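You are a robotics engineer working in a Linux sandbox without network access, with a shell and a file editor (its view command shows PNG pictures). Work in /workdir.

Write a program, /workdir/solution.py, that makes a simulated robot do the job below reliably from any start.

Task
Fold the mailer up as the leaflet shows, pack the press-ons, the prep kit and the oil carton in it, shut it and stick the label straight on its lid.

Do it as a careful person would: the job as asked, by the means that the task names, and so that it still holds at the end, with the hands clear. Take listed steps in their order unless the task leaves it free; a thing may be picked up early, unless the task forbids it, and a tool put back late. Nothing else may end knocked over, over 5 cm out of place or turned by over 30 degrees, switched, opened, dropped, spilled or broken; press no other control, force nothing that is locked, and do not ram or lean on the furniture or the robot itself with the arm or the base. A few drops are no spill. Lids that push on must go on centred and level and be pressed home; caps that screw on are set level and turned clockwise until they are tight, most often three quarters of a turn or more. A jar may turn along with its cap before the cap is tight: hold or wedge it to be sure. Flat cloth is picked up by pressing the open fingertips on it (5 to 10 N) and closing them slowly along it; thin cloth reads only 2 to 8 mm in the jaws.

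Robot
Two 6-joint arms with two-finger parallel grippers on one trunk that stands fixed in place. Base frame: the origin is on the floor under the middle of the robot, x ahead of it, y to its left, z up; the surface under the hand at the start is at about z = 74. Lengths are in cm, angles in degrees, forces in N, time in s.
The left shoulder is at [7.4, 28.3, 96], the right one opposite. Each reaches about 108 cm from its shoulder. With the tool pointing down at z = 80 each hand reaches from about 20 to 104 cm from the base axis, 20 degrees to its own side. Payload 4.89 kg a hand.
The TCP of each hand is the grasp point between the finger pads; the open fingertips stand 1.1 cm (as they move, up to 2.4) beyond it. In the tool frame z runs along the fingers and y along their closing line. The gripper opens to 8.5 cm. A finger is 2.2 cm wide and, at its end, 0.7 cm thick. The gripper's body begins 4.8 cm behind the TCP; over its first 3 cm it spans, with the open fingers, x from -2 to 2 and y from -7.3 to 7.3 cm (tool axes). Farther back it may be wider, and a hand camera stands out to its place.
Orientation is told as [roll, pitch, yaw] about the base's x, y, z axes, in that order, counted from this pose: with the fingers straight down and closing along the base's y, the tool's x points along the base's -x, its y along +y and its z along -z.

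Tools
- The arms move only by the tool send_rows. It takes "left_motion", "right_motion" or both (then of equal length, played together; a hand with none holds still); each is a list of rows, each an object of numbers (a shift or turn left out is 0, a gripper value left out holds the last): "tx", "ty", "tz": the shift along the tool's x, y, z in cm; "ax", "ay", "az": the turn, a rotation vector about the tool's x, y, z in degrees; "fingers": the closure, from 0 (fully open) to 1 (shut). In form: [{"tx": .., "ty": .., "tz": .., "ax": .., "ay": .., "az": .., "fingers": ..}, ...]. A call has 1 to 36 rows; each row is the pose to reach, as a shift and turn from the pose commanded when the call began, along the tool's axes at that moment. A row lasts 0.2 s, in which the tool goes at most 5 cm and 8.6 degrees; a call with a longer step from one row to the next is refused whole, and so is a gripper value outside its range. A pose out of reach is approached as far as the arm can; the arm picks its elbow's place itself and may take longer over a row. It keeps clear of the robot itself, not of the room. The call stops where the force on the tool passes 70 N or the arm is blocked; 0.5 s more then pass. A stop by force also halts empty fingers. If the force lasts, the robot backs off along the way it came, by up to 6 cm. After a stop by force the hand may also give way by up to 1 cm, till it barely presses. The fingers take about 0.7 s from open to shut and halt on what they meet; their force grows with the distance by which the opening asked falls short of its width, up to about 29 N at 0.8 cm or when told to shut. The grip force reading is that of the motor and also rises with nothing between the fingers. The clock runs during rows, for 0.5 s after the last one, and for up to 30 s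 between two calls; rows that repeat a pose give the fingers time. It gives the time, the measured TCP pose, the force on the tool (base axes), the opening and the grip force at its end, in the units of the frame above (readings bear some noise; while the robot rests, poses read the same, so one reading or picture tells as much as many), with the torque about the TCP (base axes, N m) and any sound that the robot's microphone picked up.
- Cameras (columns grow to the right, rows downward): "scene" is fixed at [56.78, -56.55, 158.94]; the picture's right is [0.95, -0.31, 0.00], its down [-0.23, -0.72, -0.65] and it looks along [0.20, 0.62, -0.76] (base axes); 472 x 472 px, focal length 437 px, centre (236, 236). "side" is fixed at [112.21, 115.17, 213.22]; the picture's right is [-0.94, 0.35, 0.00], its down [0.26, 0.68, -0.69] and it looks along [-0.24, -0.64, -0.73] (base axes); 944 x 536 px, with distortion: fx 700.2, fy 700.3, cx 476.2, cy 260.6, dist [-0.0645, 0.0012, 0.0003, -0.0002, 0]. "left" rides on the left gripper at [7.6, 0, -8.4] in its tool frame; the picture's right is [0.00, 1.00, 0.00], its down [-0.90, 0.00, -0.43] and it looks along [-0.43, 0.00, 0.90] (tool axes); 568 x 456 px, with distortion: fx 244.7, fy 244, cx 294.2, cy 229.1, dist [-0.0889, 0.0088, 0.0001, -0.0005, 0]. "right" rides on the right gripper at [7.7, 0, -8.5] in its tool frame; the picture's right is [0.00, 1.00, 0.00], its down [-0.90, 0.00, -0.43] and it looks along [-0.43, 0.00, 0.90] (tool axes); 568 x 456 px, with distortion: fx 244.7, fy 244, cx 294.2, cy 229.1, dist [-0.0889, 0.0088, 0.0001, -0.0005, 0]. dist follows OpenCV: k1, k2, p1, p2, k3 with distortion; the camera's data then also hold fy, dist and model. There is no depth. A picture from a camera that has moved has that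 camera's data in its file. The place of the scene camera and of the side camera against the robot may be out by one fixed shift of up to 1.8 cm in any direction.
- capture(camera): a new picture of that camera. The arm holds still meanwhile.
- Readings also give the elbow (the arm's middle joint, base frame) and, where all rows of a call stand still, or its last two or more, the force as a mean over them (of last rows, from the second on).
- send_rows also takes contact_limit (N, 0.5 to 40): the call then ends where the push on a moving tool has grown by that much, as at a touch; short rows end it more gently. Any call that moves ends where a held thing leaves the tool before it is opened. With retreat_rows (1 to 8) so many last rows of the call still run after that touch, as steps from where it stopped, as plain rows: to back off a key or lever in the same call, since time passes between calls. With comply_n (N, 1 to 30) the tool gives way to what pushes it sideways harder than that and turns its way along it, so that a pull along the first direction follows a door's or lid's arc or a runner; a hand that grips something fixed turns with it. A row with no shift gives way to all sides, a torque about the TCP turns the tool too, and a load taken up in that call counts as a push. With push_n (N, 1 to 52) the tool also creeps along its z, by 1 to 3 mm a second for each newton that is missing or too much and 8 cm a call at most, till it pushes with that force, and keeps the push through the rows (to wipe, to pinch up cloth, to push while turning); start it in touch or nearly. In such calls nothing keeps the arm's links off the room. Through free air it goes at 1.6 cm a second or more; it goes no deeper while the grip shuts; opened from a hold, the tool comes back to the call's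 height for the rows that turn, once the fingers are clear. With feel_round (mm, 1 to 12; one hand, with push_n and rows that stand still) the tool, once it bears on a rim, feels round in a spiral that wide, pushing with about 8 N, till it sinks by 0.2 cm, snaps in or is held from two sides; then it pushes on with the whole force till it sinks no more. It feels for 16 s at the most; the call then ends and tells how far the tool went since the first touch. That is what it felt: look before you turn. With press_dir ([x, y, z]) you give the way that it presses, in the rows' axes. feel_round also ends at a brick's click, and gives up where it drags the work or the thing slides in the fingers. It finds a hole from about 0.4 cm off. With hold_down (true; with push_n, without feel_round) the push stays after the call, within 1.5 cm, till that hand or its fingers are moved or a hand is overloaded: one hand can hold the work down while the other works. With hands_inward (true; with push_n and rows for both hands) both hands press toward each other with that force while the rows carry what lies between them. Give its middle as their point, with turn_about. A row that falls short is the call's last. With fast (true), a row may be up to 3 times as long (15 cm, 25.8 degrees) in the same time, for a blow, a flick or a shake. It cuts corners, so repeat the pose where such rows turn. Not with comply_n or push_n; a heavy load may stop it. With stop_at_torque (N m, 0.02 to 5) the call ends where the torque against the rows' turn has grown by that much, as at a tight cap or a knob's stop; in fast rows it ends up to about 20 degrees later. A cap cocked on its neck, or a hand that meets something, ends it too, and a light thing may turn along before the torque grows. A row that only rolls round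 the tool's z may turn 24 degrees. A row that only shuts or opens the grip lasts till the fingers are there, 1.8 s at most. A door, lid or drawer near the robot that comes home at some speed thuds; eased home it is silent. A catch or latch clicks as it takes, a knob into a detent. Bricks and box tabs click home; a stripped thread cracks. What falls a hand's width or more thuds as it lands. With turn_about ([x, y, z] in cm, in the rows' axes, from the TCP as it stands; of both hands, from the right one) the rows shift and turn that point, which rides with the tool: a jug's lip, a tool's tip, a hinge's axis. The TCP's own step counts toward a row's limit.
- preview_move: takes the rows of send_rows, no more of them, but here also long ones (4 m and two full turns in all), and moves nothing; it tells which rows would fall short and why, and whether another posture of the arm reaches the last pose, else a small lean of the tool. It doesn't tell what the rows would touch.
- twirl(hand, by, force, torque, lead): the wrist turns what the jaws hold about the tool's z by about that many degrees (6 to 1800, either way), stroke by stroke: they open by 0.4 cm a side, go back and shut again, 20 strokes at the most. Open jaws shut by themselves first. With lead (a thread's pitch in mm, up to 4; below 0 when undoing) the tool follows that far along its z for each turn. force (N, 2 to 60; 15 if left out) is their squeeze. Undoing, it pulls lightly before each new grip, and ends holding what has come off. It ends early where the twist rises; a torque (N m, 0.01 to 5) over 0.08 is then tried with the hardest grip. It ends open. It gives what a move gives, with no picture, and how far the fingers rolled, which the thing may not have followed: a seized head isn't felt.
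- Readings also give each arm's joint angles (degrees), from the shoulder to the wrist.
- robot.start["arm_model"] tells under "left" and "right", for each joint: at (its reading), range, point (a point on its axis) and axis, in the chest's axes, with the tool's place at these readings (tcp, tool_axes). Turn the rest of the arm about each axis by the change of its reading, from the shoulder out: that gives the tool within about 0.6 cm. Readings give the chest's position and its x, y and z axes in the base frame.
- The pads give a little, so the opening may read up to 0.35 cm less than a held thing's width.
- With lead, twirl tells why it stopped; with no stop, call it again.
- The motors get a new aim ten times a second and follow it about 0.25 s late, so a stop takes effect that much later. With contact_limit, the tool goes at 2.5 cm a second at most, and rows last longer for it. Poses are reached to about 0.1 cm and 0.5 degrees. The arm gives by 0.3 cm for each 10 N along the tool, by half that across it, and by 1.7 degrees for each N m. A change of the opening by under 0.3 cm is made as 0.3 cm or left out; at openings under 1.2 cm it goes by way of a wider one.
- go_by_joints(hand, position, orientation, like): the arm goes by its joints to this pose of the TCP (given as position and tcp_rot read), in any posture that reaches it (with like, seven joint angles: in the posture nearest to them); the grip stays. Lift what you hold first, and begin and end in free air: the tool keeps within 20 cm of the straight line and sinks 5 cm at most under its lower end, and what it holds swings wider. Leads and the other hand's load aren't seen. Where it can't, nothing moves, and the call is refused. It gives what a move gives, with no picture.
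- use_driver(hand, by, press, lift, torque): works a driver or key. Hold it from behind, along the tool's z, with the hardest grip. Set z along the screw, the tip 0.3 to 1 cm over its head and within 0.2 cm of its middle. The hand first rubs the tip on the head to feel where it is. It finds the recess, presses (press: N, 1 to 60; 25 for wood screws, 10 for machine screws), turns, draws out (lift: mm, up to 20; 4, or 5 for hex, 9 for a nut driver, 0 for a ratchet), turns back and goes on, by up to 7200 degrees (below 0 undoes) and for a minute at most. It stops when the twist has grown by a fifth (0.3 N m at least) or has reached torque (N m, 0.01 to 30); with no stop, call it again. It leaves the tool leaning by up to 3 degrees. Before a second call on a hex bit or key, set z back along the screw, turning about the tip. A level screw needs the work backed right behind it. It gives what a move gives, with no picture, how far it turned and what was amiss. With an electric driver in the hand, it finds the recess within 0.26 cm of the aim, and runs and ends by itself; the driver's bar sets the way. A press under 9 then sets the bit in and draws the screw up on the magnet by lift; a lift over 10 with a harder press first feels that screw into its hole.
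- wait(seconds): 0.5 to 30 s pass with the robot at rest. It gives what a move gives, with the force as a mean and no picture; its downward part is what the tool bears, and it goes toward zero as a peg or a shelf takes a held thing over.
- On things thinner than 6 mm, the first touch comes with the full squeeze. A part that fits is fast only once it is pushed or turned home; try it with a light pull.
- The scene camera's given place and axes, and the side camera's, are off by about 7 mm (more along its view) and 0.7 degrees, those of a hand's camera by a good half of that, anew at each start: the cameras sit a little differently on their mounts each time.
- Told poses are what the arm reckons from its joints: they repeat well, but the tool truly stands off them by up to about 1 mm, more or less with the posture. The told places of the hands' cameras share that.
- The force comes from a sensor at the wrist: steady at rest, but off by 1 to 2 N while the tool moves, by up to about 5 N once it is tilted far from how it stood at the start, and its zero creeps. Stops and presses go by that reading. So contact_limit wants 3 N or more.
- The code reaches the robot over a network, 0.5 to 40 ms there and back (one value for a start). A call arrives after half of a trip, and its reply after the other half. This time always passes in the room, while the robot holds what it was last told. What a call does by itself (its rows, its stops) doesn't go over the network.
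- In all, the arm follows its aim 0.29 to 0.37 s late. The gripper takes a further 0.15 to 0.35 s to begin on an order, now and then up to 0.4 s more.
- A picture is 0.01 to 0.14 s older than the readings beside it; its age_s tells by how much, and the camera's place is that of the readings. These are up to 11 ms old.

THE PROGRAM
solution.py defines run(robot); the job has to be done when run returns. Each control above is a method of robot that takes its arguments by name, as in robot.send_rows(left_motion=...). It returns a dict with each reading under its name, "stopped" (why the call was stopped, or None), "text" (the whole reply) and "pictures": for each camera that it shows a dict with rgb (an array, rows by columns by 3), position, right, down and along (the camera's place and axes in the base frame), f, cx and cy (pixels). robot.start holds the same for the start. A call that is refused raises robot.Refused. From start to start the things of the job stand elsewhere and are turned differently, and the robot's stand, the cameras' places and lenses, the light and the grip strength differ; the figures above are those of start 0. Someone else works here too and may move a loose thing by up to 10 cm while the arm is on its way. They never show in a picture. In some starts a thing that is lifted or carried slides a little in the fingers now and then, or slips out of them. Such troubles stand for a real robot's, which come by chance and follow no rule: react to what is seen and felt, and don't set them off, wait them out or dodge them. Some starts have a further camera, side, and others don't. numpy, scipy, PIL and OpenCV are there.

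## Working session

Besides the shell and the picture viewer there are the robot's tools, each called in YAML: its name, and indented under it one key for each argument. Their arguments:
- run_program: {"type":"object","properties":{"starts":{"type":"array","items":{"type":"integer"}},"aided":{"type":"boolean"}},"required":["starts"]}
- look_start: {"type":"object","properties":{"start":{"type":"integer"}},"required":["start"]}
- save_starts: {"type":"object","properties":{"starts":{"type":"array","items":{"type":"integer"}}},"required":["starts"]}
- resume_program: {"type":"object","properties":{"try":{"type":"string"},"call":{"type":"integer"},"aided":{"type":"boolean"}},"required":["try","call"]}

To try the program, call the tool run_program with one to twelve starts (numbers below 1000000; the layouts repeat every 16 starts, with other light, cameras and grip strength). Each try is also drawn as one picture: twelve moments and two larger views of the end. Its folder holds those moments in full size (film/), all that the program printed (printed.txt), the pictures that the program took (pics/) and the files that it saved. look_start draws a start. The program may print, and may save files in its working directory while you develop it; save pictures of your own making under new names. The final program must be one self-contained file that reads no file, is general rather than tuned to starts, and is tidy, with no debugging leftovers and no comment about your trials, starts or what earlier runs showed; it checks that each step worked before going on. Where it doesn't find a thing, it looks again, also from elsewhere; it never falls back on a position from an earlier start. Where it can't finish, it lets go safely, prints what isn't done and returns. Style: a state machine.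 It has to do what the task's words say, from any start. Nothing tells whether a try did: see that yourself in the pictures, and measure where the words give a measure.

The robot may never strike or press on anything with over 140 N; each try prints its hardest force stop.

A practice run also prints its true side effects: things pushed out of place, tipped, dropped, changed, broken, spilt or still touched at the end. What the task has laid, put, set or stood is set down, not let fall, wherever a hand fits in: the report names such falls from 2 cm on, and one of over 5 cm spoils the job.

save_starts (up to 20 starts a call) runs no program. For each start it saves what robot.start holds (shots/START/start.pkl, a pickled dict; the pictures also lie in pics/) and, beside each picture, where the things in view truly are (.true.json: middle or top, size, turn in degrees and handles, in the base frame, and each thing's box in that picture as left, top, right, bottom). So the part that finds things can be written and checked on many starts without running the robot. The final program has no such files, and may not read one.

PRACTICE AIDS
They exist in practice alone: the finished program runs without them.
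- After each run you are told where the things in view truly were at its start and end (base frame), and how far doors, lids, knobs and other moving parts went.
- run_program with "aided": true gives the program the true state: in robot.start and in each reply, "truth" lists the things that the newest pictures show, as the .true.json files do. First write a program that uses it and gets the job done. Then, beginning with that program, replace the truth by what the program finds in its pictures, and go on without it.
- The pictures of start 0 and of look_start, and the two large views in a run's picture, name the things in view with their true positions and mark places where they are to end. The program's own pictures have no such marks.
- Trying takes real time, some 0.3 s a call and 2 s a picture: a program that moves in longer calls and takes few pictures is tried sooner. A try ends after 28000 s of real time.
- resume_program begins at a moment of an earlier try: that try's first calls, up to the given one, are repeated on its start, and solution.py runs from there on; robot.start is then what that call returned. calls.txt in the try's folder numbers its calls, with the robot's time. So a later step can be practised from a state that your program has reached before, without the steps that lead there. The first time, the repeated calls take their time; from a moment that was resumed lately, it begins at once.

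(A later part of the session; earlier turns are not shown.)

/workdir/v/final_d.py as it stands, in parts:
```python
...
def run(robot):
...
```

run_program:
  starts: [400,401,402,403,404,405,406,407]

```text
start 400: the program ran to its end; ended at 863 s after 380 calls; force stops 0; side effects: none; picture: runs/077_start400/film.png
truly, at the start (base frame, cm): mailer middle [74.9, 5.5, 74.1], turned -108.0 degrees; press-ons middle [65.2, 43.6, 74.8], turned 152.0 degrees; mailer inside top [75.2, 5.3, 74.3], turned -108.0 degrees; prep kit middle [92.0, 29.4, 74.8], turned 131.0 degrees; oil carton middle [70.0, 31.4, 74.9], turned 37.0 degrees; label middle [89.5, -34.0, 81.5], turned -123.0 degrees; mailer right inner wall middle [68.8, -13.3, 74.1], turned to 0.0 degrees (shut 90.0, open 0.0); mailer right wall top middle [69.9, -10.0, 74.1], turned to 0.0 degrees (shut 90.0, open 0.0); mailer right outer wall middle [71.0, -6.5, 74.1], turned to -0.0 degrees (shut 90.0, open 0.0); mailer right front ear middle [62.7, -2.8, 74.1], turned to -0.0 degrees (shut 90.0, open 0.0); mailer left front ear middle [69.8, 19.3, 74.1], turned to -0.0 degrees (shut 90.0, open 0.0); mailer left inner wall middle [80.9, 24.2, 74.1], turned to 0.0 degrees (shut 90.0, open 0.0); mailer right back ear middle [79.9, -8.4, 74.1], turned to 0.0 degrees (shut 90.0, open 0.0); mailer left wall top middle [79.8, 20.9, 74.1], turned to 0.0 degrees (shut 90.0, open 0.0); mailer left outer wall middle [78.7, 17.4, 74.1], turned to -0.0 degrees (shut 90.0, open 0.0); mailer front wall middle [66.2, 8.2, 74.1], turned to 0.0 degrees (shut 90.0, open 0.0)
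truly, at the end (base frame, cm): mailer middle [67.8, 0.4, 74.1], turned -89.0 degrees; press-ons middle [68.5, 3.2, 75.1], turned -179.0 degrees; mailer inside top [68.2, 0.4, 74.3], turned -89.0 degrees; prep kit middle [68.3, -3.4, 75.1], turned 1.0 degrees; oil carton middle [65.8, -0.4, 76.9], turned -90.0 degrees; label middle [68.0, -2.2, 80.6], turned -89.0 degrees; mailer left wall top middle [67.7, 9.5, 80.6], turned to 90.6 degrees (shut 90.0, open 0.0); mailer right wall top middle [67.9, -8.6, 80.6], turned to 94.4 degrees (shut 90.0, open 0.0); mailer left lid wing middle [67.8, 8.5, 78.0], turned to 92.3 degrees (shut 90.0, open 0.0); mailer left back ear middle [71.0, 9.5, 77.2], turned to 89.5 degrees (shut 90.0, open 0.0); mailer left outer wall middle [67.7, 9.8, 77.4], turned to 89.6 degrees (shut 90.0, open 0.0); mailer right lid wing middle [68.0, -7.7, 78.0], turned to 90.7 degrees (shut 90.0, open 0.0); mailer right outer wall middle [67.9, -8.9, 77.4], turned to 89.6 degrees (shut 90.0, open 0.0); mailer left inner wall middle [67.7, 9.1, 77.4], turned to 88.7 degrees (shut 90.0, open 0.0); mailer right back ear middle [71.1, -8.5, 77.2], turned to 89.5 degrees (shut 90.0, open 0.0); mailer right inner wall middle [67.9, -8.2, 77.4], turned to 84.9 degrees (shut 90.0, open 0.0)
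truly, parts that move: mailer right inner wall turns from 90 (shut) to 0 (open) degrees: 0 at the start, 0 to 108.5 on the way, 84.9 at the end; mailer right wall top turns from 90 (shut) to 0 (open) degrees: 0 at the start, -0.9 to 99.2 on the way, 94.4 at the end; mailer right outer wall turns from 90 (shut) to 0 (open) degrees: -0 at the start, -0 to 90.4 on the way, 89.6 at the end; mailer right front ear turns from 90 (shut) to 0 (open) degrees: -0 at the start, -0 to 155.1 on the way, 89.5 at the end; mailer left front ear turns from 90 (shut) to 0 (open) degrees: -0 at the start, -0 to 157.9 on the way, 89.5 at the end; mailer left inner wall turns from 90 (shut) to 0 (open) degrees: 0 at the start, -0.1 to 122.8 on the way, 88.7 at the end; mailer right back ear turns from 90 (shut) to 0 (open) degrees: 0 at the start, -37.8 to 153 on the way, 89.5 at the end; mailer left wall top turns from 90 (shut) to 0 (open) degrees: 0 at the start, 0 to 92.3 on the way, 90.6 at the end
The mailer is folded, packed, shut and labelled.

start 401: the program ran to its end; ended at 900 s after 400 calls; force stops 0; side effects: none; picture: runs/077_start401/film.png
truly, at the start (base frame, cm): mailer middle [59.0, 3.8, 74.1], turned -58.0 degrees; press-ons middle [60.1, 37.1, 74.8], turned -135.0 degrees; mailer inside top [59.3, 4.0, 74.3], turned -58.0 degrees; prep kit middle [90.2, 28.8, 74.8], turned -142.0 degrees; oil carton middle [76.6, 32.3, 74.9], turned -179.0 degrees; label middle [73.8, -37.4, 81.5], turned -97.0 degrees; mailer right inner wall middle [69.5, -12.9, 74.1], turned to 0.0 degrees (shut 90.0, open 0.0); mailer right wall top middle [67.6, -9.9, 74.1], turned to 0.0 degrees (shut 90.0, open 0.0); mailer right front ear middle [57.5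, -10.8, 74.1], turned to -0.0 degrees (shut 90.0, open 0.0); mailer right outer wall middle [65.7, -6.8, 74.1], turned to -0.0 degrees (shut 90.0, open 0.0); label feeder middle [76.5, -37.7, 77.7], turned -97.0 degrees; mailer left lid wing middle [68.7, 22.5, 74.1], turned to 0.0 degrees (shut 90.0, open 0.0); mailer right back ear middle [72.8, -1.2, 74.1], turned to 0.0 degrees (shut 90.0, open 0.0); mailer left back ear middle [60.4, 18.5, 74.1], turned to 0.0 degrees (shut 90.0, open 0.0); mailer left inner wall middle [48.5, 20.5, 74.1], turned to 0.0 degrees (shut 90.0, open 0.0); mailer front wall middle [51.2, -1.0, 74.1], turned to 0.0 degrees (shut 90.0, open 0.0)
truly, at the end (base frame, cm): mailer middle [64.6, 2.6, 74.1], turned -94.0 degrees; press-ons middle [65.5, 5.5, 75.1], turned 176.0 degrees; mailer inside top [65.0, 2.6, 74.3], turned -94.0 degrees; prep kit middle [64.8, -1.1, 75.1], turned 176.0 degrees; oil carton middle [62.5, 2.1, 76.9], turned 86.0 degrees; label middle [64.4, 0.3, 80.6], turned -95.0 degrees; mailer left wall top middle [65.3, 11.6, 80.7], turned to 90.2 degrees (shut 90.0, open 0.0); mailer right wall top middle [63.9, -6.4, 80.6], turned to 94.2 degrees (shut 90.0, open 0.0); mailer left lid wing middle [65.3, 10.7, 78.0], turned to 91.0 degrees (shut 90.0, open 0.0); mailer right lid wing middle [64.1, -5.5, 78.0], turned to 91.7 degrees (shut 90.0, open 0.0); mailer left outer wall middle [65.3, 11.9, 77.4], turned to 89.6 degrees (shut 90.0, open 0.0); mailer right back ear middle [67.1, -6.6, 77.2], turned to 89.5 degrees (shut 90.0, open 0.0); mailer right outer wall middle [63.9, -6.7, 77.4], turned to 89.6 degrees (shut 90.0, open 0.0); mailer left back ear middle [68.5, 11.3, 77.2], turned to 89.5 degrees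 (shut 90.0, open 0.0); mailer left inner wall middle [65.3, 11.2, 77.4], turned to 89.1 degrees (shut 90.0, open 0.0); mailer right inner wall middle [63.9, -6.0, 77.4], turned to 85.2 degrees (shut 90.0, open 0.0)
truly, parts that move: mailer right inner wall turns from 90 (shut) to 0 (open) degrees: 0 at the start, 0 to 107.7 on the way, 85.2 at the end; mailer right wall top turns from 90 (shut) to 0 (open) degrees: 0 at the start, -0.9 to 98.5 on the way, 94.2 at the end; mailer right front ear turns from 90 (shut) to 0 (open) degrees: -0 at the start, -0 to 157.4 on the way, 89.5 at the end; mailer right outer wall turns from 90 (shut) to 0 (open) degrees: -0 at the start, -0 to 90.2 on the way, 89.6 at the end; mailer left lid wing turns from 90 (shut) to 0 (open) degrees: 0 at the start, 0 to 155.9 on the way, 91 at the end; mailer right back ear turns from 90 (shut) to 0 (open) degrees: 0 at the start, -36 to 153.6 on the way, 89.5 at the end; mailer left back ear turns from 90 (shut) to 0 (open) degrees: 0 at the start, -36 to 148.7 on the way, 89.5 at the end; mailer left inner wall turns from 90 (shut) to 0 (open) degrees: 0 at the start, 0 to 122.3 on the way, 89.1 at the end
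The mailer is folded, packed, shut and labelled.

start 402: the program ran to its end; ended at 894 s after 391 calls; force stops 0; side effects: none; picture: runs/077_start402/film.png
truly, at the start (base frame, cm): mailer middle [72.5, -9.6, 74.1], turned -91.0 degrees; press-ons middle [65.5, 23.9, 74.8], turned -68.0 degrees; mailer inside top [72.9, -9.6, 74.3], turned -91.0 degrees; prep kit middle [78.8, 26.5, 74.8], turned 63.0 degrees; oil carton middle [76.7, 38.6, 74.9], turned 151.0 degrees; label middle [83.6, -36.1, 81.5], turned -106.0 degrees; mailer right front ear middle [63.3, -21.1, 74.1], turned to -0.0 degrees (shut 90.0, open 0.0); mailer front wall middle [63.4, -9.5, 74.1], turned to 0.0 degrees (shut 90.0, open 0.0); mailer right outer wall middle [72.3, -22.2, 74.1], turned to -0.0 degrees (shut 90.0, open 0.0); mailer left front ear middle [63.7, 2.2, 74.1], turned to -0.0 degrees (shut 90.0, open 0.0); mailer right wall top middle [72.2, -25.8, 74.1], turned to 0.0 degrees (shut 90.0, open 0.0); mailer right inner wall middle [72.1, -29.3, 74.1], turned to 0.0 degrees (shut 90.0, open 0.0); mailer left outer wall middle [72.7, 3.0, 74.1], turned to -0.0 degrees (shut 90.0, open 0.0); mailer left inner wall middle [72.9, 10.1, 74.1], turned to 0.0 degrees (shut 90.0, open 0.0); mailer right back ear middle [81.3, -21.4, 74.1], turned to 0.0 degrees (shut 90.0, open 0.0); mailer back wall middle [81.7, -9.8, 74.1], turned to -0.0 degrees (shut 90.0, open 0.0)
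truly, at the end (base frame, cm): mailer middle [67.0, -0.2, 74.1], turned -87.0 degrees; press-ons middle [67.5, 2.8, 75.1], turned 3.0 degrees; mailer inside top [67.4, -0.1, 74.3], turned -87.0 degrees; prep kit middle [67.6, -3.8, 75.1], turned -177.0 degrees; oil carton middle [65.1, -1.0, 76.9], turned 92.0 degrees; label middle [67.3, -2.4, 80.6], turned -87.0 degrees; mailer right wall top middle [67.4, -9.2, 80.6], turned to 93.6 degrees (shut 90.0, open 0.0); mailer left wall top middle [66.6, 8.8, 80.6], turned to 90.5 degrees (shut 90.0, open 0.0); mailer right lid wing middle [67.5, -8.3, 78.0], turned to 90.9 degrees (shut 90.0, open 0.0); mailer right outer wall middle [67.4, -9.5, 77.4], turned to 89.6 degrees (shut 90.0, open 0.0); mailer left lid wing middle [66.8, 7.9, 78.0], turned to 92.1 degrees (shut 90.0, open 0.0); mailer left back ear middle [69.8, 9.0, 77.2], turned to 89.5 degrees (shut 90.0, open 0.0); mailer right back ear middle [70.6, -9.0, 77.2], turned to 89.5 degrees (shut 90.0, open 0.0); mailer left outer wall middle [66.6, 9.2, 77.4], turned to 89.6 degrees (shut 90.0, open 0.0); mailer right inner wall middle [67.4, -8.8, 77.4], turned to 85.7 degrees (shut 90.0, open 0.0); mailer left inner wall middle [66.6, 8.5, 77.4], turned to 88.9 degrees (shut 90.0, open 0.0)
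truly, parts that move: mailer right front ear turns from 90 (shut) to 0 (open) degrees: -0 at the start, -0 to 158.1 on the way, 89.5 at the end; mailer front wall turns from 90 (shut) to 0 (open) degrees: 0 at the start, 0 to 127.6 on the way, 89.4 at the end; mailer right outer wall turns from 90 (shut) to 0 (open) degrees: -0 at the start, -0.1 to 90.4 on the way, 89.6 at the end; mailer left front ear turns from 90 (shut) to 0 (open) degrees: -0 at the start, -0 to 157.3 on the way, 89.5 at the end; mailer right wall top turns from 90 (shut) to 0 (open) degrees: 0 at the start, -1 to 99.3 on the way, 93.6 at the end; mailer right inner wall turns from 90 (shut) to 0 (open) degrees: 0 at the start, 0 to 109.7 on the way, 85.7 at the end; mailer left outer wall turns from 90 (shut) to 0 (open) degrees: -0 at the start, -0 to 90.6 on the way, 89.6 at the end; mailer left inner wall turns from 90 (shut) to 0 (open) degrees: 0 at the start, 0 to 122.1 on the way, 88.9 at the end
pack: the fingers missed the prep kit
The mailer is folded, packed, shut and labelled.

start 403: the program ran to its end; ended at 954 s after 411 calls; force stops 0; side effects: none; picture: runs/077_start403/film.png
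truly, at the start (base frame, cm): mailer middle [63.9, -4.1, 74.1], turned -45.0 degrees; press-ons middle [54.0, 26.9, 74.8], turned 161.0 degrees; mailer inside top [64.2, -3.8, 74.3], turned -45.0 degrees; prep kit middle [54.0, 40.8, 74.8], turned -138.0 degrees; oil carton middle [73.9, 28.8, 74.9], turned 142.0 degrees; label middle [69.6, -36.3, 81.5], turned -59.0 degrees; label feeder middle [72.0, -34.9, 77.7], turned -59.0 degrees; mailer right front ear middle [65.8, -18.7, 74.1], turned to -0.0 degrees (shut 90.0, open 0.0); mailer right inner wall middle [77.9, -18.0, 74.1], turned to 0.0 degrees (shut 90.0, open 0.0); mailer right wall top middle [75.4, -15.5, 74.1], turned to 0.0 degrees (shut 90.0, open 0.0); mailer right outer wall middle [72.9, -13.0, 74.1], turned to -0.0 degrees (shut 90.0, open 0.0); mailer front wall middle [57.5, -10.6, 74.1], turned to 0.0 degrees (shut 90.0, open 0.0); mailer right back ear middle [78.5, -5.9, 74.1], turned to 0.0 degrees (shut 90.0, open 0.0); mailer left lid wing middle [69.2, 16.3, 74.1], turned to 0.0 degrees (shut 90.0, open 0.0); packing leaflet middle [100.7, -12.3, 87.3], turned -84.0 degrees; mailer back wall middle [70.4, 2.4, 74.1], turned to -0.0 degrees (shut 90.0, open 0.0)
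truly, at the end (base frame, cm): mailer middle [62.1, 3.8, 74.1], turned -90.0 degrees; press-ons middle [62.6, 6.8, 75.1], turned -180.0 degrees; mailer inside top [62.5, 3.8, 74.3], turned -90.0 degrees; prep kit middle [62.4, 0.3, 75.1], turned -180.0 degrees; oil carton middle [59.9, 3.3, 76.9], turned 90.0 degrees; label middle [62.1, 1.7, 80.6], turned -90.0 degrees; mailer right wall top middle [62.1, -5.2, 80.6], turned to 93.7 degrees (shut 90.0, open 0.0); mailer left wall top middle [62.1, 12.9, 80.6], turned to 91.4 degrees (shut 90.0, open 0.0); mailer right lid wing middle [62.2, -4.3, 78.0], turned to 91.5 degrees (shut 90.0, open 0.0); mailer left lid wing middle [62.2, 12.0, 78.0], turned to 90.3 degrees (shut 90.0, open 0.0); mailer right outer wall middle [62.1, -5.5, 77.4], turned to 89.6 degrees (shut 90.0, open 0.0); mailer right back ear middle [65.3, -5.2, 77.2], turned to 89.5 degrees (shut 90.0, open 0.0); mailer left outer wall middle [62.1, 13.2, 77.4], turned to 89.6 degrees (shut 90.0, open 0.0); mailer left back ear middle [65.3, 12.8, 77.2], turned to 89.5 degrees (shut 90.0, open 0.0); mailer right inner wall middle [62.1, -4.8, 77.4], turned to 85.6 degrees (shut 90.0, open 0.0); mailer left inner wall middle [62.1, 12.5, 77.4], turned to 88.0 degrees (shut 90.0, open 0.0)
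truly, parts that move: mailer right front ear turns from 90 (shut) to 0 (open) degrees: -0 at the start, -0 to 155.4 on the way, 89.5 at the end; mailer right inner wall turns from 90 (shut) to 0 (open) degrees: 0 at the start, 0 to 108.8 on the way, 85.6 at the end; mailer right wall top turns from 90 (shut) to 0 (open) degrees: 0 at the start, -0.9 to 99.3 on the way, 93.7 at the end; mailer right outer wall turns from 90 (shut) to 0 (open) degrees: -0 at the start, -0 to 90.4 on the way, 89.6 at the end; mailer front wall turns from 90 (shut) to 0 (open) degrees: 0 at the start, 0 to 125.7 on the way, 89.4 at the end; mailer right back ear turns from 90 (shut) to 0 (open) degrees: 0 at the start, -45.8 to 154.6 on the way, 89.5 at the end; mailer left lid wing turns from 90 (shut) to 0 (open) degrees: 0 at the start, 0 to 154.7 on the way, 90.3 at the end; mailer back wall turns from 90 (shut) to 0 (open) degrees: -0 at the start, -0.1 to 152.7 on the way, 90.8 at the end
The mailer is folded, packed, shut and labelled.

start 404: the program ran to its end; ended at 908 s after 389 calls; force stops 0; side effects: none; picture: runs/077_start404/film.png
truly, at the start (base frame, cm): mailer middle [63.6, -7.6, 74.1], turned -73.0 degrees; press-ons middle [51.8, 24.5, 74.8], turned 112.0 degrees; mailer inside top [64.0, -7.4, 74.3], turned -73.0 degrees; prep kit middle [61.0, 23.5, 74.8], turned 88.0 degrees; oil carton middle [79.6, 24.9, 74.9], turned 83.0 degrees; label middle [77.0, -32.1, 81.5], turned -123.0 degrees; mailer right front ear middle [58.4, -21.3, 74.1], turned to -0.0 degrees (shut 90.0, open 0.0); mailer front wall middle [54.9, -10.2, 74.1], turned to 0.0 degrees (shut 90.0, open 0.0); mailer right outer wall middle [67.3, -19.6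, 74.1], turned to -0.0 degrees (shut 90.0, open 0.0); mailer right wall top middle [68.4, -23.0, 74.1], turned to 0.0 degrees (shut 90.0, open 0.0); mailer right inner wall middle [69.4, -26.4, 74.1], turned to 0.0 degrees (shut 90.0, open 0.0); mailer left inner wall middle [57.8, 11.3, 74.1], turned to 0.0 degrees (shut 90.0, open 0.0); mailer left front ear middle [51.6, 0.9, 74.1], turned to -0.0 degrees (shut 90.0, open 0.0); mailer left lid wing middle [77.9, 7.9, 74.1], turned to 0.0 degrees (shut 90.0, open 0.0); mailer left back ear middle [68.8, 6.2, 74.1], turned to 0.0 degrees (shut 90.0, open 0.0); mailer left wall top middle [58.9, 7.9, 74.1], turned to 0.0 degrees (shut 90.0, open 0.0)
truly, at the end (base frame, cm): mailer middle [65.2, 4.8, 74.1], turned -91.0 degrees; press-ons middle [65.9, 7.6, 75.1], turned 179.0 degrees; mailer inside top [65.6, 4.8, 74.3], turned -91.0 degrees; prep kit middle [65.6, 1.1, 75.1], turned -1.0 degrees; oil carton middle [63.2, 4.2, 76.9], turned -91.0 degrees; label middle [65.2, 2.5, 80.6], turned -91.0 degrees; mailer right wall top middle [65.0, -4.2, 80.6], turned to 94.5 degrees (shut 90.0, open 0.0); mailer left wall top middle [65.3, 13.8, 80.6], turned to 91.4 degrees (shut 90.0, open 0.0); mailer right lid wing middle [65.2, -3.4, 78.0], turned to 91.4 degrees (shut 90.0, open 0.0); mailer left lid wing middle [65.4, 12.9, 78.0], turned to 91.4 degrees (shut 90.0, open 0.0); mailer right back ear middle [68.3, -4.3, 77.2], turned to 89.5 degrees (shut 90.0, open 0.0); mailer right outer wall middle [65.0, -4.6, 77.4], turned to 89.6 degrees (shut 90.0, open 0.0); mailer left outer wall middle [65.3, 14.1, 77.4], turned to 89.6 degrees (shut 90.0, open 0.0); mailer left back ear middle [68.5, 13.7, 77.2],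 turned to 89.5 degrees (shut 90.0, open 0.0); mailer left inner wall middle [65.3, 13.4, 77.4], turned to 87.9 degrees (shut 90.0, open 0.0); mailer right inner wall middle [65.0, -3.9, 77.4], turned to 84.9 degrees (shut 90.0, open 0.0)
truly, parts that move: mailer right front ear turns from 90 (shut) to 0 (open) degrees: -0 at the start, -0 to 155.2 on the way, 89.5 at the end; mailer front wall turns from 90 (shut) to 0 (open) degrees: 0 at the start, 0 to 128.4 on the way, 89.5 at the end; mailer right outer wall turns from 90 (shut) to 0 (open) degrees: -0 at the start, -0 to 90.4 on the way, 89.6 at the end; mailer right wall top turns from 90 (shut) to 0 (open) degrees: 0 at the start, -0.9 to 99.1 on the way, 94.5 at the end; mailer right inner wall turns from 90 (shut) to 0 (open) degrees: 0 at the start, 0 to 109.2 on the way, 84.9 at the end; mailer left inner wall turns from 90 (shut) to 0 (open) degrees: 0 at the start, 0 to 120.6 on the way, 87.9 at the end; mailer left front ear turns from 90 (shut) to 0 (open) degrees: -0 at the start, -0 to 154.6 on the way, 89.5 at the end; mailer left lid wing turns from 90 (shut) to 0 (open) degrees: 0 at the start, 0 to 156.3 on the way, 91.4 at the end
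The mailer is folded, packed, shut and labelled.

start 405: the program ran to its end; ended at 1001 s after 421 calls; force stops 0; side effects: none; picture: runs/077_start405/film.png
truly, at the start (base frame, cm): mailer middle [56.7, -1.9, 74.1], turned -135.0 degrees; press-ons middle [51.6, 25.5, 74.8], turned -179.0 degrees; mailer inside top [57.0, -2.2, 74.3], turned -135.0 degrees; prep kit middle [66.1, 37.9, 74.8], turned 49.0 degrees; oil carton middle [73.4, 25.7, 74.9], turned -13.0 degrees; label middle [70.6, -37.7, 81.5], turned -54.0 degrees; mailer lid middle [69.5, -14.8, 74.1], turned to -0.0 degrees (shut 90.0, open 0.0); mailer right lid wing middle [62.0, -22.3, 74.1], turned to 0.0 degrees (shut 90.0, open 0.0); mailer back wall middle [63.2, -8.4, 74.1], turned to -0.0 degrees (shut 90.0, open 0.0); mailer tuck flap middle [75.6, -20.9, 74.1], turned to -0.0 degrees (shut 90.0, open 0.0); mailer right back ear middle [54.8, -16.5, 74.1], turned to 0.0 degrees (shut 90.0, open 0.0); mailer left lid wing middle [77.1, -7.3, 74.1], turned to 0.0 degrees (shut 90.0, open 0.0); label feeder middle [72.8, -36.1, 77.7], turned -54.0 degrees; mailer left back ear middle [71.3, -0.1, 74.1], turned to 0.0 degrees (shut 90.0, open 0.0); mailer right outer wall middle [47.8, -10.8, 74.1], turned to -0.0 degrees (shut 90.0, open 0.0); mailer right wall top middle [45.3, -13.3, 74.1], turned to 0.0 degrees (shut 90.0, open 0.0)
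truly, at the end (base frame, cm): mailer middle [61.3, 0.9, 74.1], turned -89.0 degrees; press-ons middle [61.9, 3.7, 75.1], turned -179.0 degrees; mailer inside top [61.7, 0.9, 74.3], turned -89.0 degrees; prep kit middle [61.8, -2.8, 75.1], turned 1.0 degrees; oil carton middle [59.3, 0.1, 76.9], turned -89.0 degrees; label middle [61.4, -1.6, 80.6], turned -89.0 degrees; mailer right wall top middle [61.4, -8.1, 80.6], turned to 93.8 degrees (shut 90.0, open 0.0); mailer left wall top middle [61.2, 9.9, 80.7], turned to 90.1 degrees (shut 90.0, open 0.0); mailer right lid wing middle [61.5, -7.3, 78.0], turned to 89.4 degrees (shut 90.0, open 0.0); mailer left lid wing middle [61.3, 8.9, 78.0], turned to 93.3 degrees (shut 90.0, open 0.0); mailer right outer wall middle [61.4, -8.5, 77.4], turned to 89.6 degrees (shut 90.0, open 0.0); mailer right back ear middle [64.7, -8.1, 77.2], turned to 89.5 degrees (shut 90.0, open 0.0); mailer left back ear middle [64.4, 9.9, 77.2], turned to 89.5 degrees (shut 90.0, open 0.0); mailer left outer wall middle [61.1, 10.2, 77.4], turned to 89.6 degrees (shut 90.0, open 0.0); mailer right inner wall middle [61.4, -7.8, 77.4], turned to 85.5 degrees (shut 90.0, open 0.0); mailer left inner wall middle [61.2, 9.5, 77.5], turned to 89.2 degrees (shut 90.0, open 0.0)
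truly, parts that move: mailer lid turns from 90 (shut) to 0 (open) degrees: -0 at the start, -1.5 to 91.5 on the way, 91.5 at the end; mailer right lid wing turns from 90 (shut) to 0 (open) degrees: 0 at the start, 0 to 153.1 on the way, 89.4 at the end; mailer back wall turns from 90 (shut) to 0 (open) degrees: -0 at the start, -0 to 153.2 on the way, 90.8 at the end; mailer tuck flap turns from 90 (shut) to 0 (open) degrees: -0 at the start, -0.8 to 111.1 on the way, 88.1 at the end; mailer right back ear turns from 90 (shut) to 0 (open) degrees: 0 at the start, -30 to 150.7 on the way, 89.5 at the end; mailer left lid wing turns from 90 (shut) to 0 (open) degrees: 0 at the start, 0 to 159.5 on the way, 93.3 at the end; mailer left back ear turns from 90 (shut) to 0 (open) degrees: 0 at the start, -46.5 to 149.4 on the way, 89.5 at the end; mailer right outer wall turns from 90 (shut) to 0 (open) degrees: -0 at the start, -0 to 90.3 on the way, 89.6 at the end
The mailer is folded, packed, shut and labelled.

start 406: the program ran to its end; ended at 896 s after 391 calls; force stops 0; side effects: none; picture: runs/077_start406/film.png
truly, at the start (base frame, cm): mailer middle [60.0, -4.8, 74.1], turned -90.0 degrees; press-ons middle [89.5, 20.9, 74.8], turned -73.0 degrees; mailer inside top [60.4, -4.8, 74.3], turned -90.0 degrees; prep kit middle [70.0, 26.8, 74.8], turned -135.0 degrees; oil carton middle [57.3, 30.6, 74.9], turned 19.0 degrees; label middle [70.9, -39.2, 81.5], turned -85.0 degrees; mailer left inner wall middle [60.0, 14.9, 74.1], turned to 0.0 degrees (shut 90.0, open 0.0); mailer right front ear middle [51.0, -16.4, 74.1], turned to -0.0 degrees (shut 90.0, open 0.0); mailer left wall top middle [60.0, 11.4, 74.1], turned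 to 0.0 degrees (shut 90.0, open 0.0); mailer right wall top middle [60.0, -21.0, 74.1], turned to 0.0 degrees (shut 90.0, open 0.0); mailer right outer wall middle [60.0, -17.4, 74.1], turned to -0.0 degrees (shut 90.0, open 0.0); mailer right inner wall middle [60.0, -24.5, 74.1], turned to 0.0 degrees (shut 90.0, open 0.0); mailer left outer wall middle [60.0, 7.8, 74.1], turned to -0.0 degrees (shut 90.0, open 0.0); mailer left front ear middle [51.0, 6.8, 74.1], turned to -0.0 degrees (shut 90.0, open 0.0); mailer front wall middle [50.9, -4.8, 74.1], turned to 0.0 degrees (shut 90.0, open 0.0); mailer right back ear middle [69.1, -16.4, 74.1], turned to 0.0 degrees (shut 90.0, open 0.0)
truly, at the end (base frame, cm): mailer middle [63.4, 2.4, 74.1], turned -91.0 degrees; press-ons middle [64.1, 5.3, 75.1], turned -1.0 degrees; mailer inside top [63.8, 2.4, 74.3], turned -91.0 degrees; prep kit middle [63.7, -1.2, 75.1], turned 179.0 degrees; label middle [63.4, 0.2, 80.6], turned -91.0 degrees; mailer right wall top middle [63.3, -6.6, 80.6], turned to 93.8 degrees (shut 90.0, open 0.0); mailer left wall top middle [63.6, 11.4, 80.6], turned to 91.5 degrees (shut 90.0, open 0.0); mailer right lid wing middle [63.4, -5.7, 78.0], turned to 92.6 degrees (shut 90.0, open 0.0); mailer right back ear middle [66.5, -6.7, 77.2], turned to 89.5 degrees (shut 90.0, open 0.0); mailer left lid wing middle [63.6, 10.5, 78.0], turned to 91.6 degrees (shut 90.0, open 0.0); mailer right outer wall middle [63.2, -7.0, 77.4], turned to 89.6 degrees (shut 90.0, open 0.0); mailer left outer wall middle [63.6, 11.8, 77.4], turned to 89.6 degrees (shut 90.0, open 0.0); mailer left back ear middle [66.8, 11.4, 77.2], turned to 89.5 degrees (shut 90.0, open 0.0); mailer right inner wall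 middle [63.3, -6.2, 77.4], turned to 85.6 degrees (shut 90.0, open 0.0); mailer left inner wall middle [63.5, 11.0, 77.4], turned to 87.9 degrees (shut 90.0, open 0.0); mailer right front ear middle [60.0, -6.6, 77.3], turned to 89.5 degrees (shut 90.0, open 0.0)
truly, parts that move: mailer left inner wall turns from 90 (shut) to 0 (open) degrees: 0 at the start, -0.1 to 122.9 on the way, 87.9 at the end; mailer right front ear turns from 90 (shut) to 0 (open) degrees: -0 at the start, -0 to 155.8 on the way, 89.5 at the end; mailer left wall top turns from 90 (shut) to 0 (open) degrees: 0 at the start, 0 to 92.6 on the way, 91.5 at the end; mailer right wall top turns from 90 (shut) to 0 (open) degrees: 0 at the start, -0.9 to 98.7 on the way, 93.8 at the end; mailer right outer wall turns from 90 (shut) to 0 (open) degrees: -0 at the start, -0 to 90.4 on the way, 89.6 at the end; mailer right inner wall turns from 90 (shut) to 0 (open) degrees: 0 at the start, 0 to 107.6 on the way, 85.6 at the end; mailer left outer wall turns from 90 (shut) to 0 (open) degrees: -0 at the start, -0.1 to 90.5 on the way, 89.6 at the end; mailer left front ear turns from 90 (shut) to 0 (open) degrees: -0 at the start, -0 to 155.7 on the way, 89.5 at the end
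make room: stopped in row 6 (left hand): the held thing left the tool; the commanded pose is now the measured one
The mailer is folded, packed, shut and labelled.

start 407: the program ran to its end; ended at 930 s after 403 calls; force stops 0; side effects: none; picture: runs/077_start407/film.png
truly, at the start (base frame, cm): mailer middle [73.3, -11.9, 74.1], turned -98.0 degrees; press-ons middle [81.4, 20.2, 74.8], turned -20.0 degrees; mailer inside top [73.7, -11.9, 74.3], turned -98.0 degrees; prep kit middle [84.7, 10.8, 74.8], turned -28.0 degrees; oil carton middle [96.9, 13.2, 74.9], turned -145.0 degrees; label middle [95.4, -34.5, 81.5], turned -62.0 degrees; mailer left front ear middle [66.0, 0.9, 74.1], turned to -0.0 degrees (shut 90.0, open 0.0); mailer right front ear middle [62.7, -22.1, 74.1], turned to -0.0 degrees (shut 90.0, open 0.0); mailer left inner wall middle [76.1, 7.6, 74.1], turned to 0.0 degrees (shut 90.0, open 0.0); mailer left wall top middle [75.6, 4.2, 74.1], turned to 0.0 degrees (shut 90.0, open 0.0); mailer right inner wall middle [70.5, -31.4, 74.1], turned to 0.0 degrees (shut 90.0, open 0.0); mailer left outer wall middle [75.1, 0.6, 74.1], turned to -0.0 degrees (shut 90.0, open 0.0); mailer right wall top middle [71.0, -27.9, 74.1], turned to 0.0 degrees (shut 90.0, open 0.0); mailer right outer wall middle [71.5, -24.3, 74.1], turned to -0.0 degrees (shut 90.0, open 0.0); mailer front wall middle [64.3, -10.6, 74.1], turned to 0.0 degrees (shut 90.0, open 0.0); mailer right back ear middle [80.6, -24.7, 74.1], turned to 0.0 degrees (shut 90.0, open 0.0)
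truly, at the end (base frame, cm): mailer middle [65.8, 0.4, 74.1], turned -88.0 degrees; press-ons middle [66.4, 3.2, 75.1], turned 2.0 degrees; mailer inside top [66.2, 0.4, 74.3], turned -88.0 degrees; prep kit middle [66.2, -3.3, 75.1], turned 2.0 degrees; oil carton middle [63.8, -0.5, 76.9], turned -88.0 degrees; label middle [66.0, -2.0, 80.6], turned -88.0 degrees; mailer left wall top middle [65.5, 9.4, 80.6], turned to 91.4 degrees (shut 90.0, open 0.0); mailer right wall top middle [66.1, -8.6, 80.6], turned to 93.7 degrees (shut 90.0, open 0.0); mailer left lid wing middle [65.7, 8.6, 78.0], turned to 91.5 degrees (shut 90.0, open 0.0); mailer right lid wing middle [66.2, -7.7, 78.0], turned to 90.6 degrees (shut 90.0, open 0.0); mailer left back ear middle [68.8, 9.5, 77.2], turned to 89.5 degrees (shut 90.0, open 0.0); mailer left outer wall middle [65.5, 9.8, 77.4], turned to 89.6 degrees (shut 90.0, open 0.0); mailer right outer wall middle [66.1, -8.9, 77.4], turned to 89.6 degrees (shut 90.0, open 0.0); mailer right back ear middle [69.3, -8.5, 77.2], turned to 89.5 degrees (shut 90.0, open 0.0); mailer left inner wall middle [65.6, 9.1, 77.4], turned to 88.0 degrees (shut 90.0, open 0.0); mailer right inner wall middle [66.1, -8.2, 77.4], turned to 85.7 degrees (shut 90.0, open 0.0)
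truly, parts that move: mailer left front ear turns from 90 (shut) to 0 (open) degrees: -0 at the start, -0 to 154.9 on the way, 89.5 at the end; mailer right front ear turns from 90 (shut) to 0 (open) degrees: -0 at the start, -0 to 155.9 on the way, 89.5 at the end; mailer left inner wall turns from 90 (shut) to 0 (open) degrees: 0 at the start, -0.1 to 123.2 on the way, 88 at the end; mailer left wall top turns from 90 (shut) to 0 (open) degrees: 0 at the start, 0 to 93 on the way, 91.4 at the end; mailer right inner wall turns from 90 (shut) to 0 (open) degrees: 0 at the start, 0 to 109.6 on the way, 85.7 at the end; mailer left outer wall turns from 90 (shut) to 0 (open) degrees: -0 at the start, -0.1 to 90.6 on the way, 89.6 at the end; mailer right wall top turns from 90 (shut) to 0 (open) degrees: 0 at the start, -0.9 to 99 on the way, 93.7 at the end; mailer right outer wall turns from 90 (shut) to 0 (open) degrees: -0 at the start, -0.2 to 90.4 on the way, 89.6 at the end
make room: stopped in row 22 (left hand): the held thing left the tool; the commanded pose is now the measured one
The mailer is folded, packed, shut and labelled.
```

```bash
cd /workdir; cmp solution.py v/final_d.py && cat > dev/packed.py <<'EOF'
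"""Montage of the view into the packed mailer (last look before the wings) and of the end, for each start of a run."""
import sys,glob,cv2,numpy as np
ims=[]
for d in sorted(sum((glob.glob(f'/workdir/runs/{r}_start*') for r in sys.argv[1:]),[])):
    fs=sorted(glob.glob(d+'/pics/*left.png'),key=lambda p:int(p.split('/')[-1].split('_')[0]))
    for f in (fs[-6],fs[-1]):
        im=cv2.imread(f)[50:250,220:440].copy(); cv2.putText(im,d.split('start')[-1],(4,18),0,0.6,(0,255,255),2); ims.append(im)
ims+=[ims[0]*0]*(-len(ims)%8)
cv2.imwrite('/workdir/v/m.png',np.vstack([np.hstack(ims[k:k+8]) for k in range(0,len(ims),8)]))
EOF
```

```text
(no output)
```

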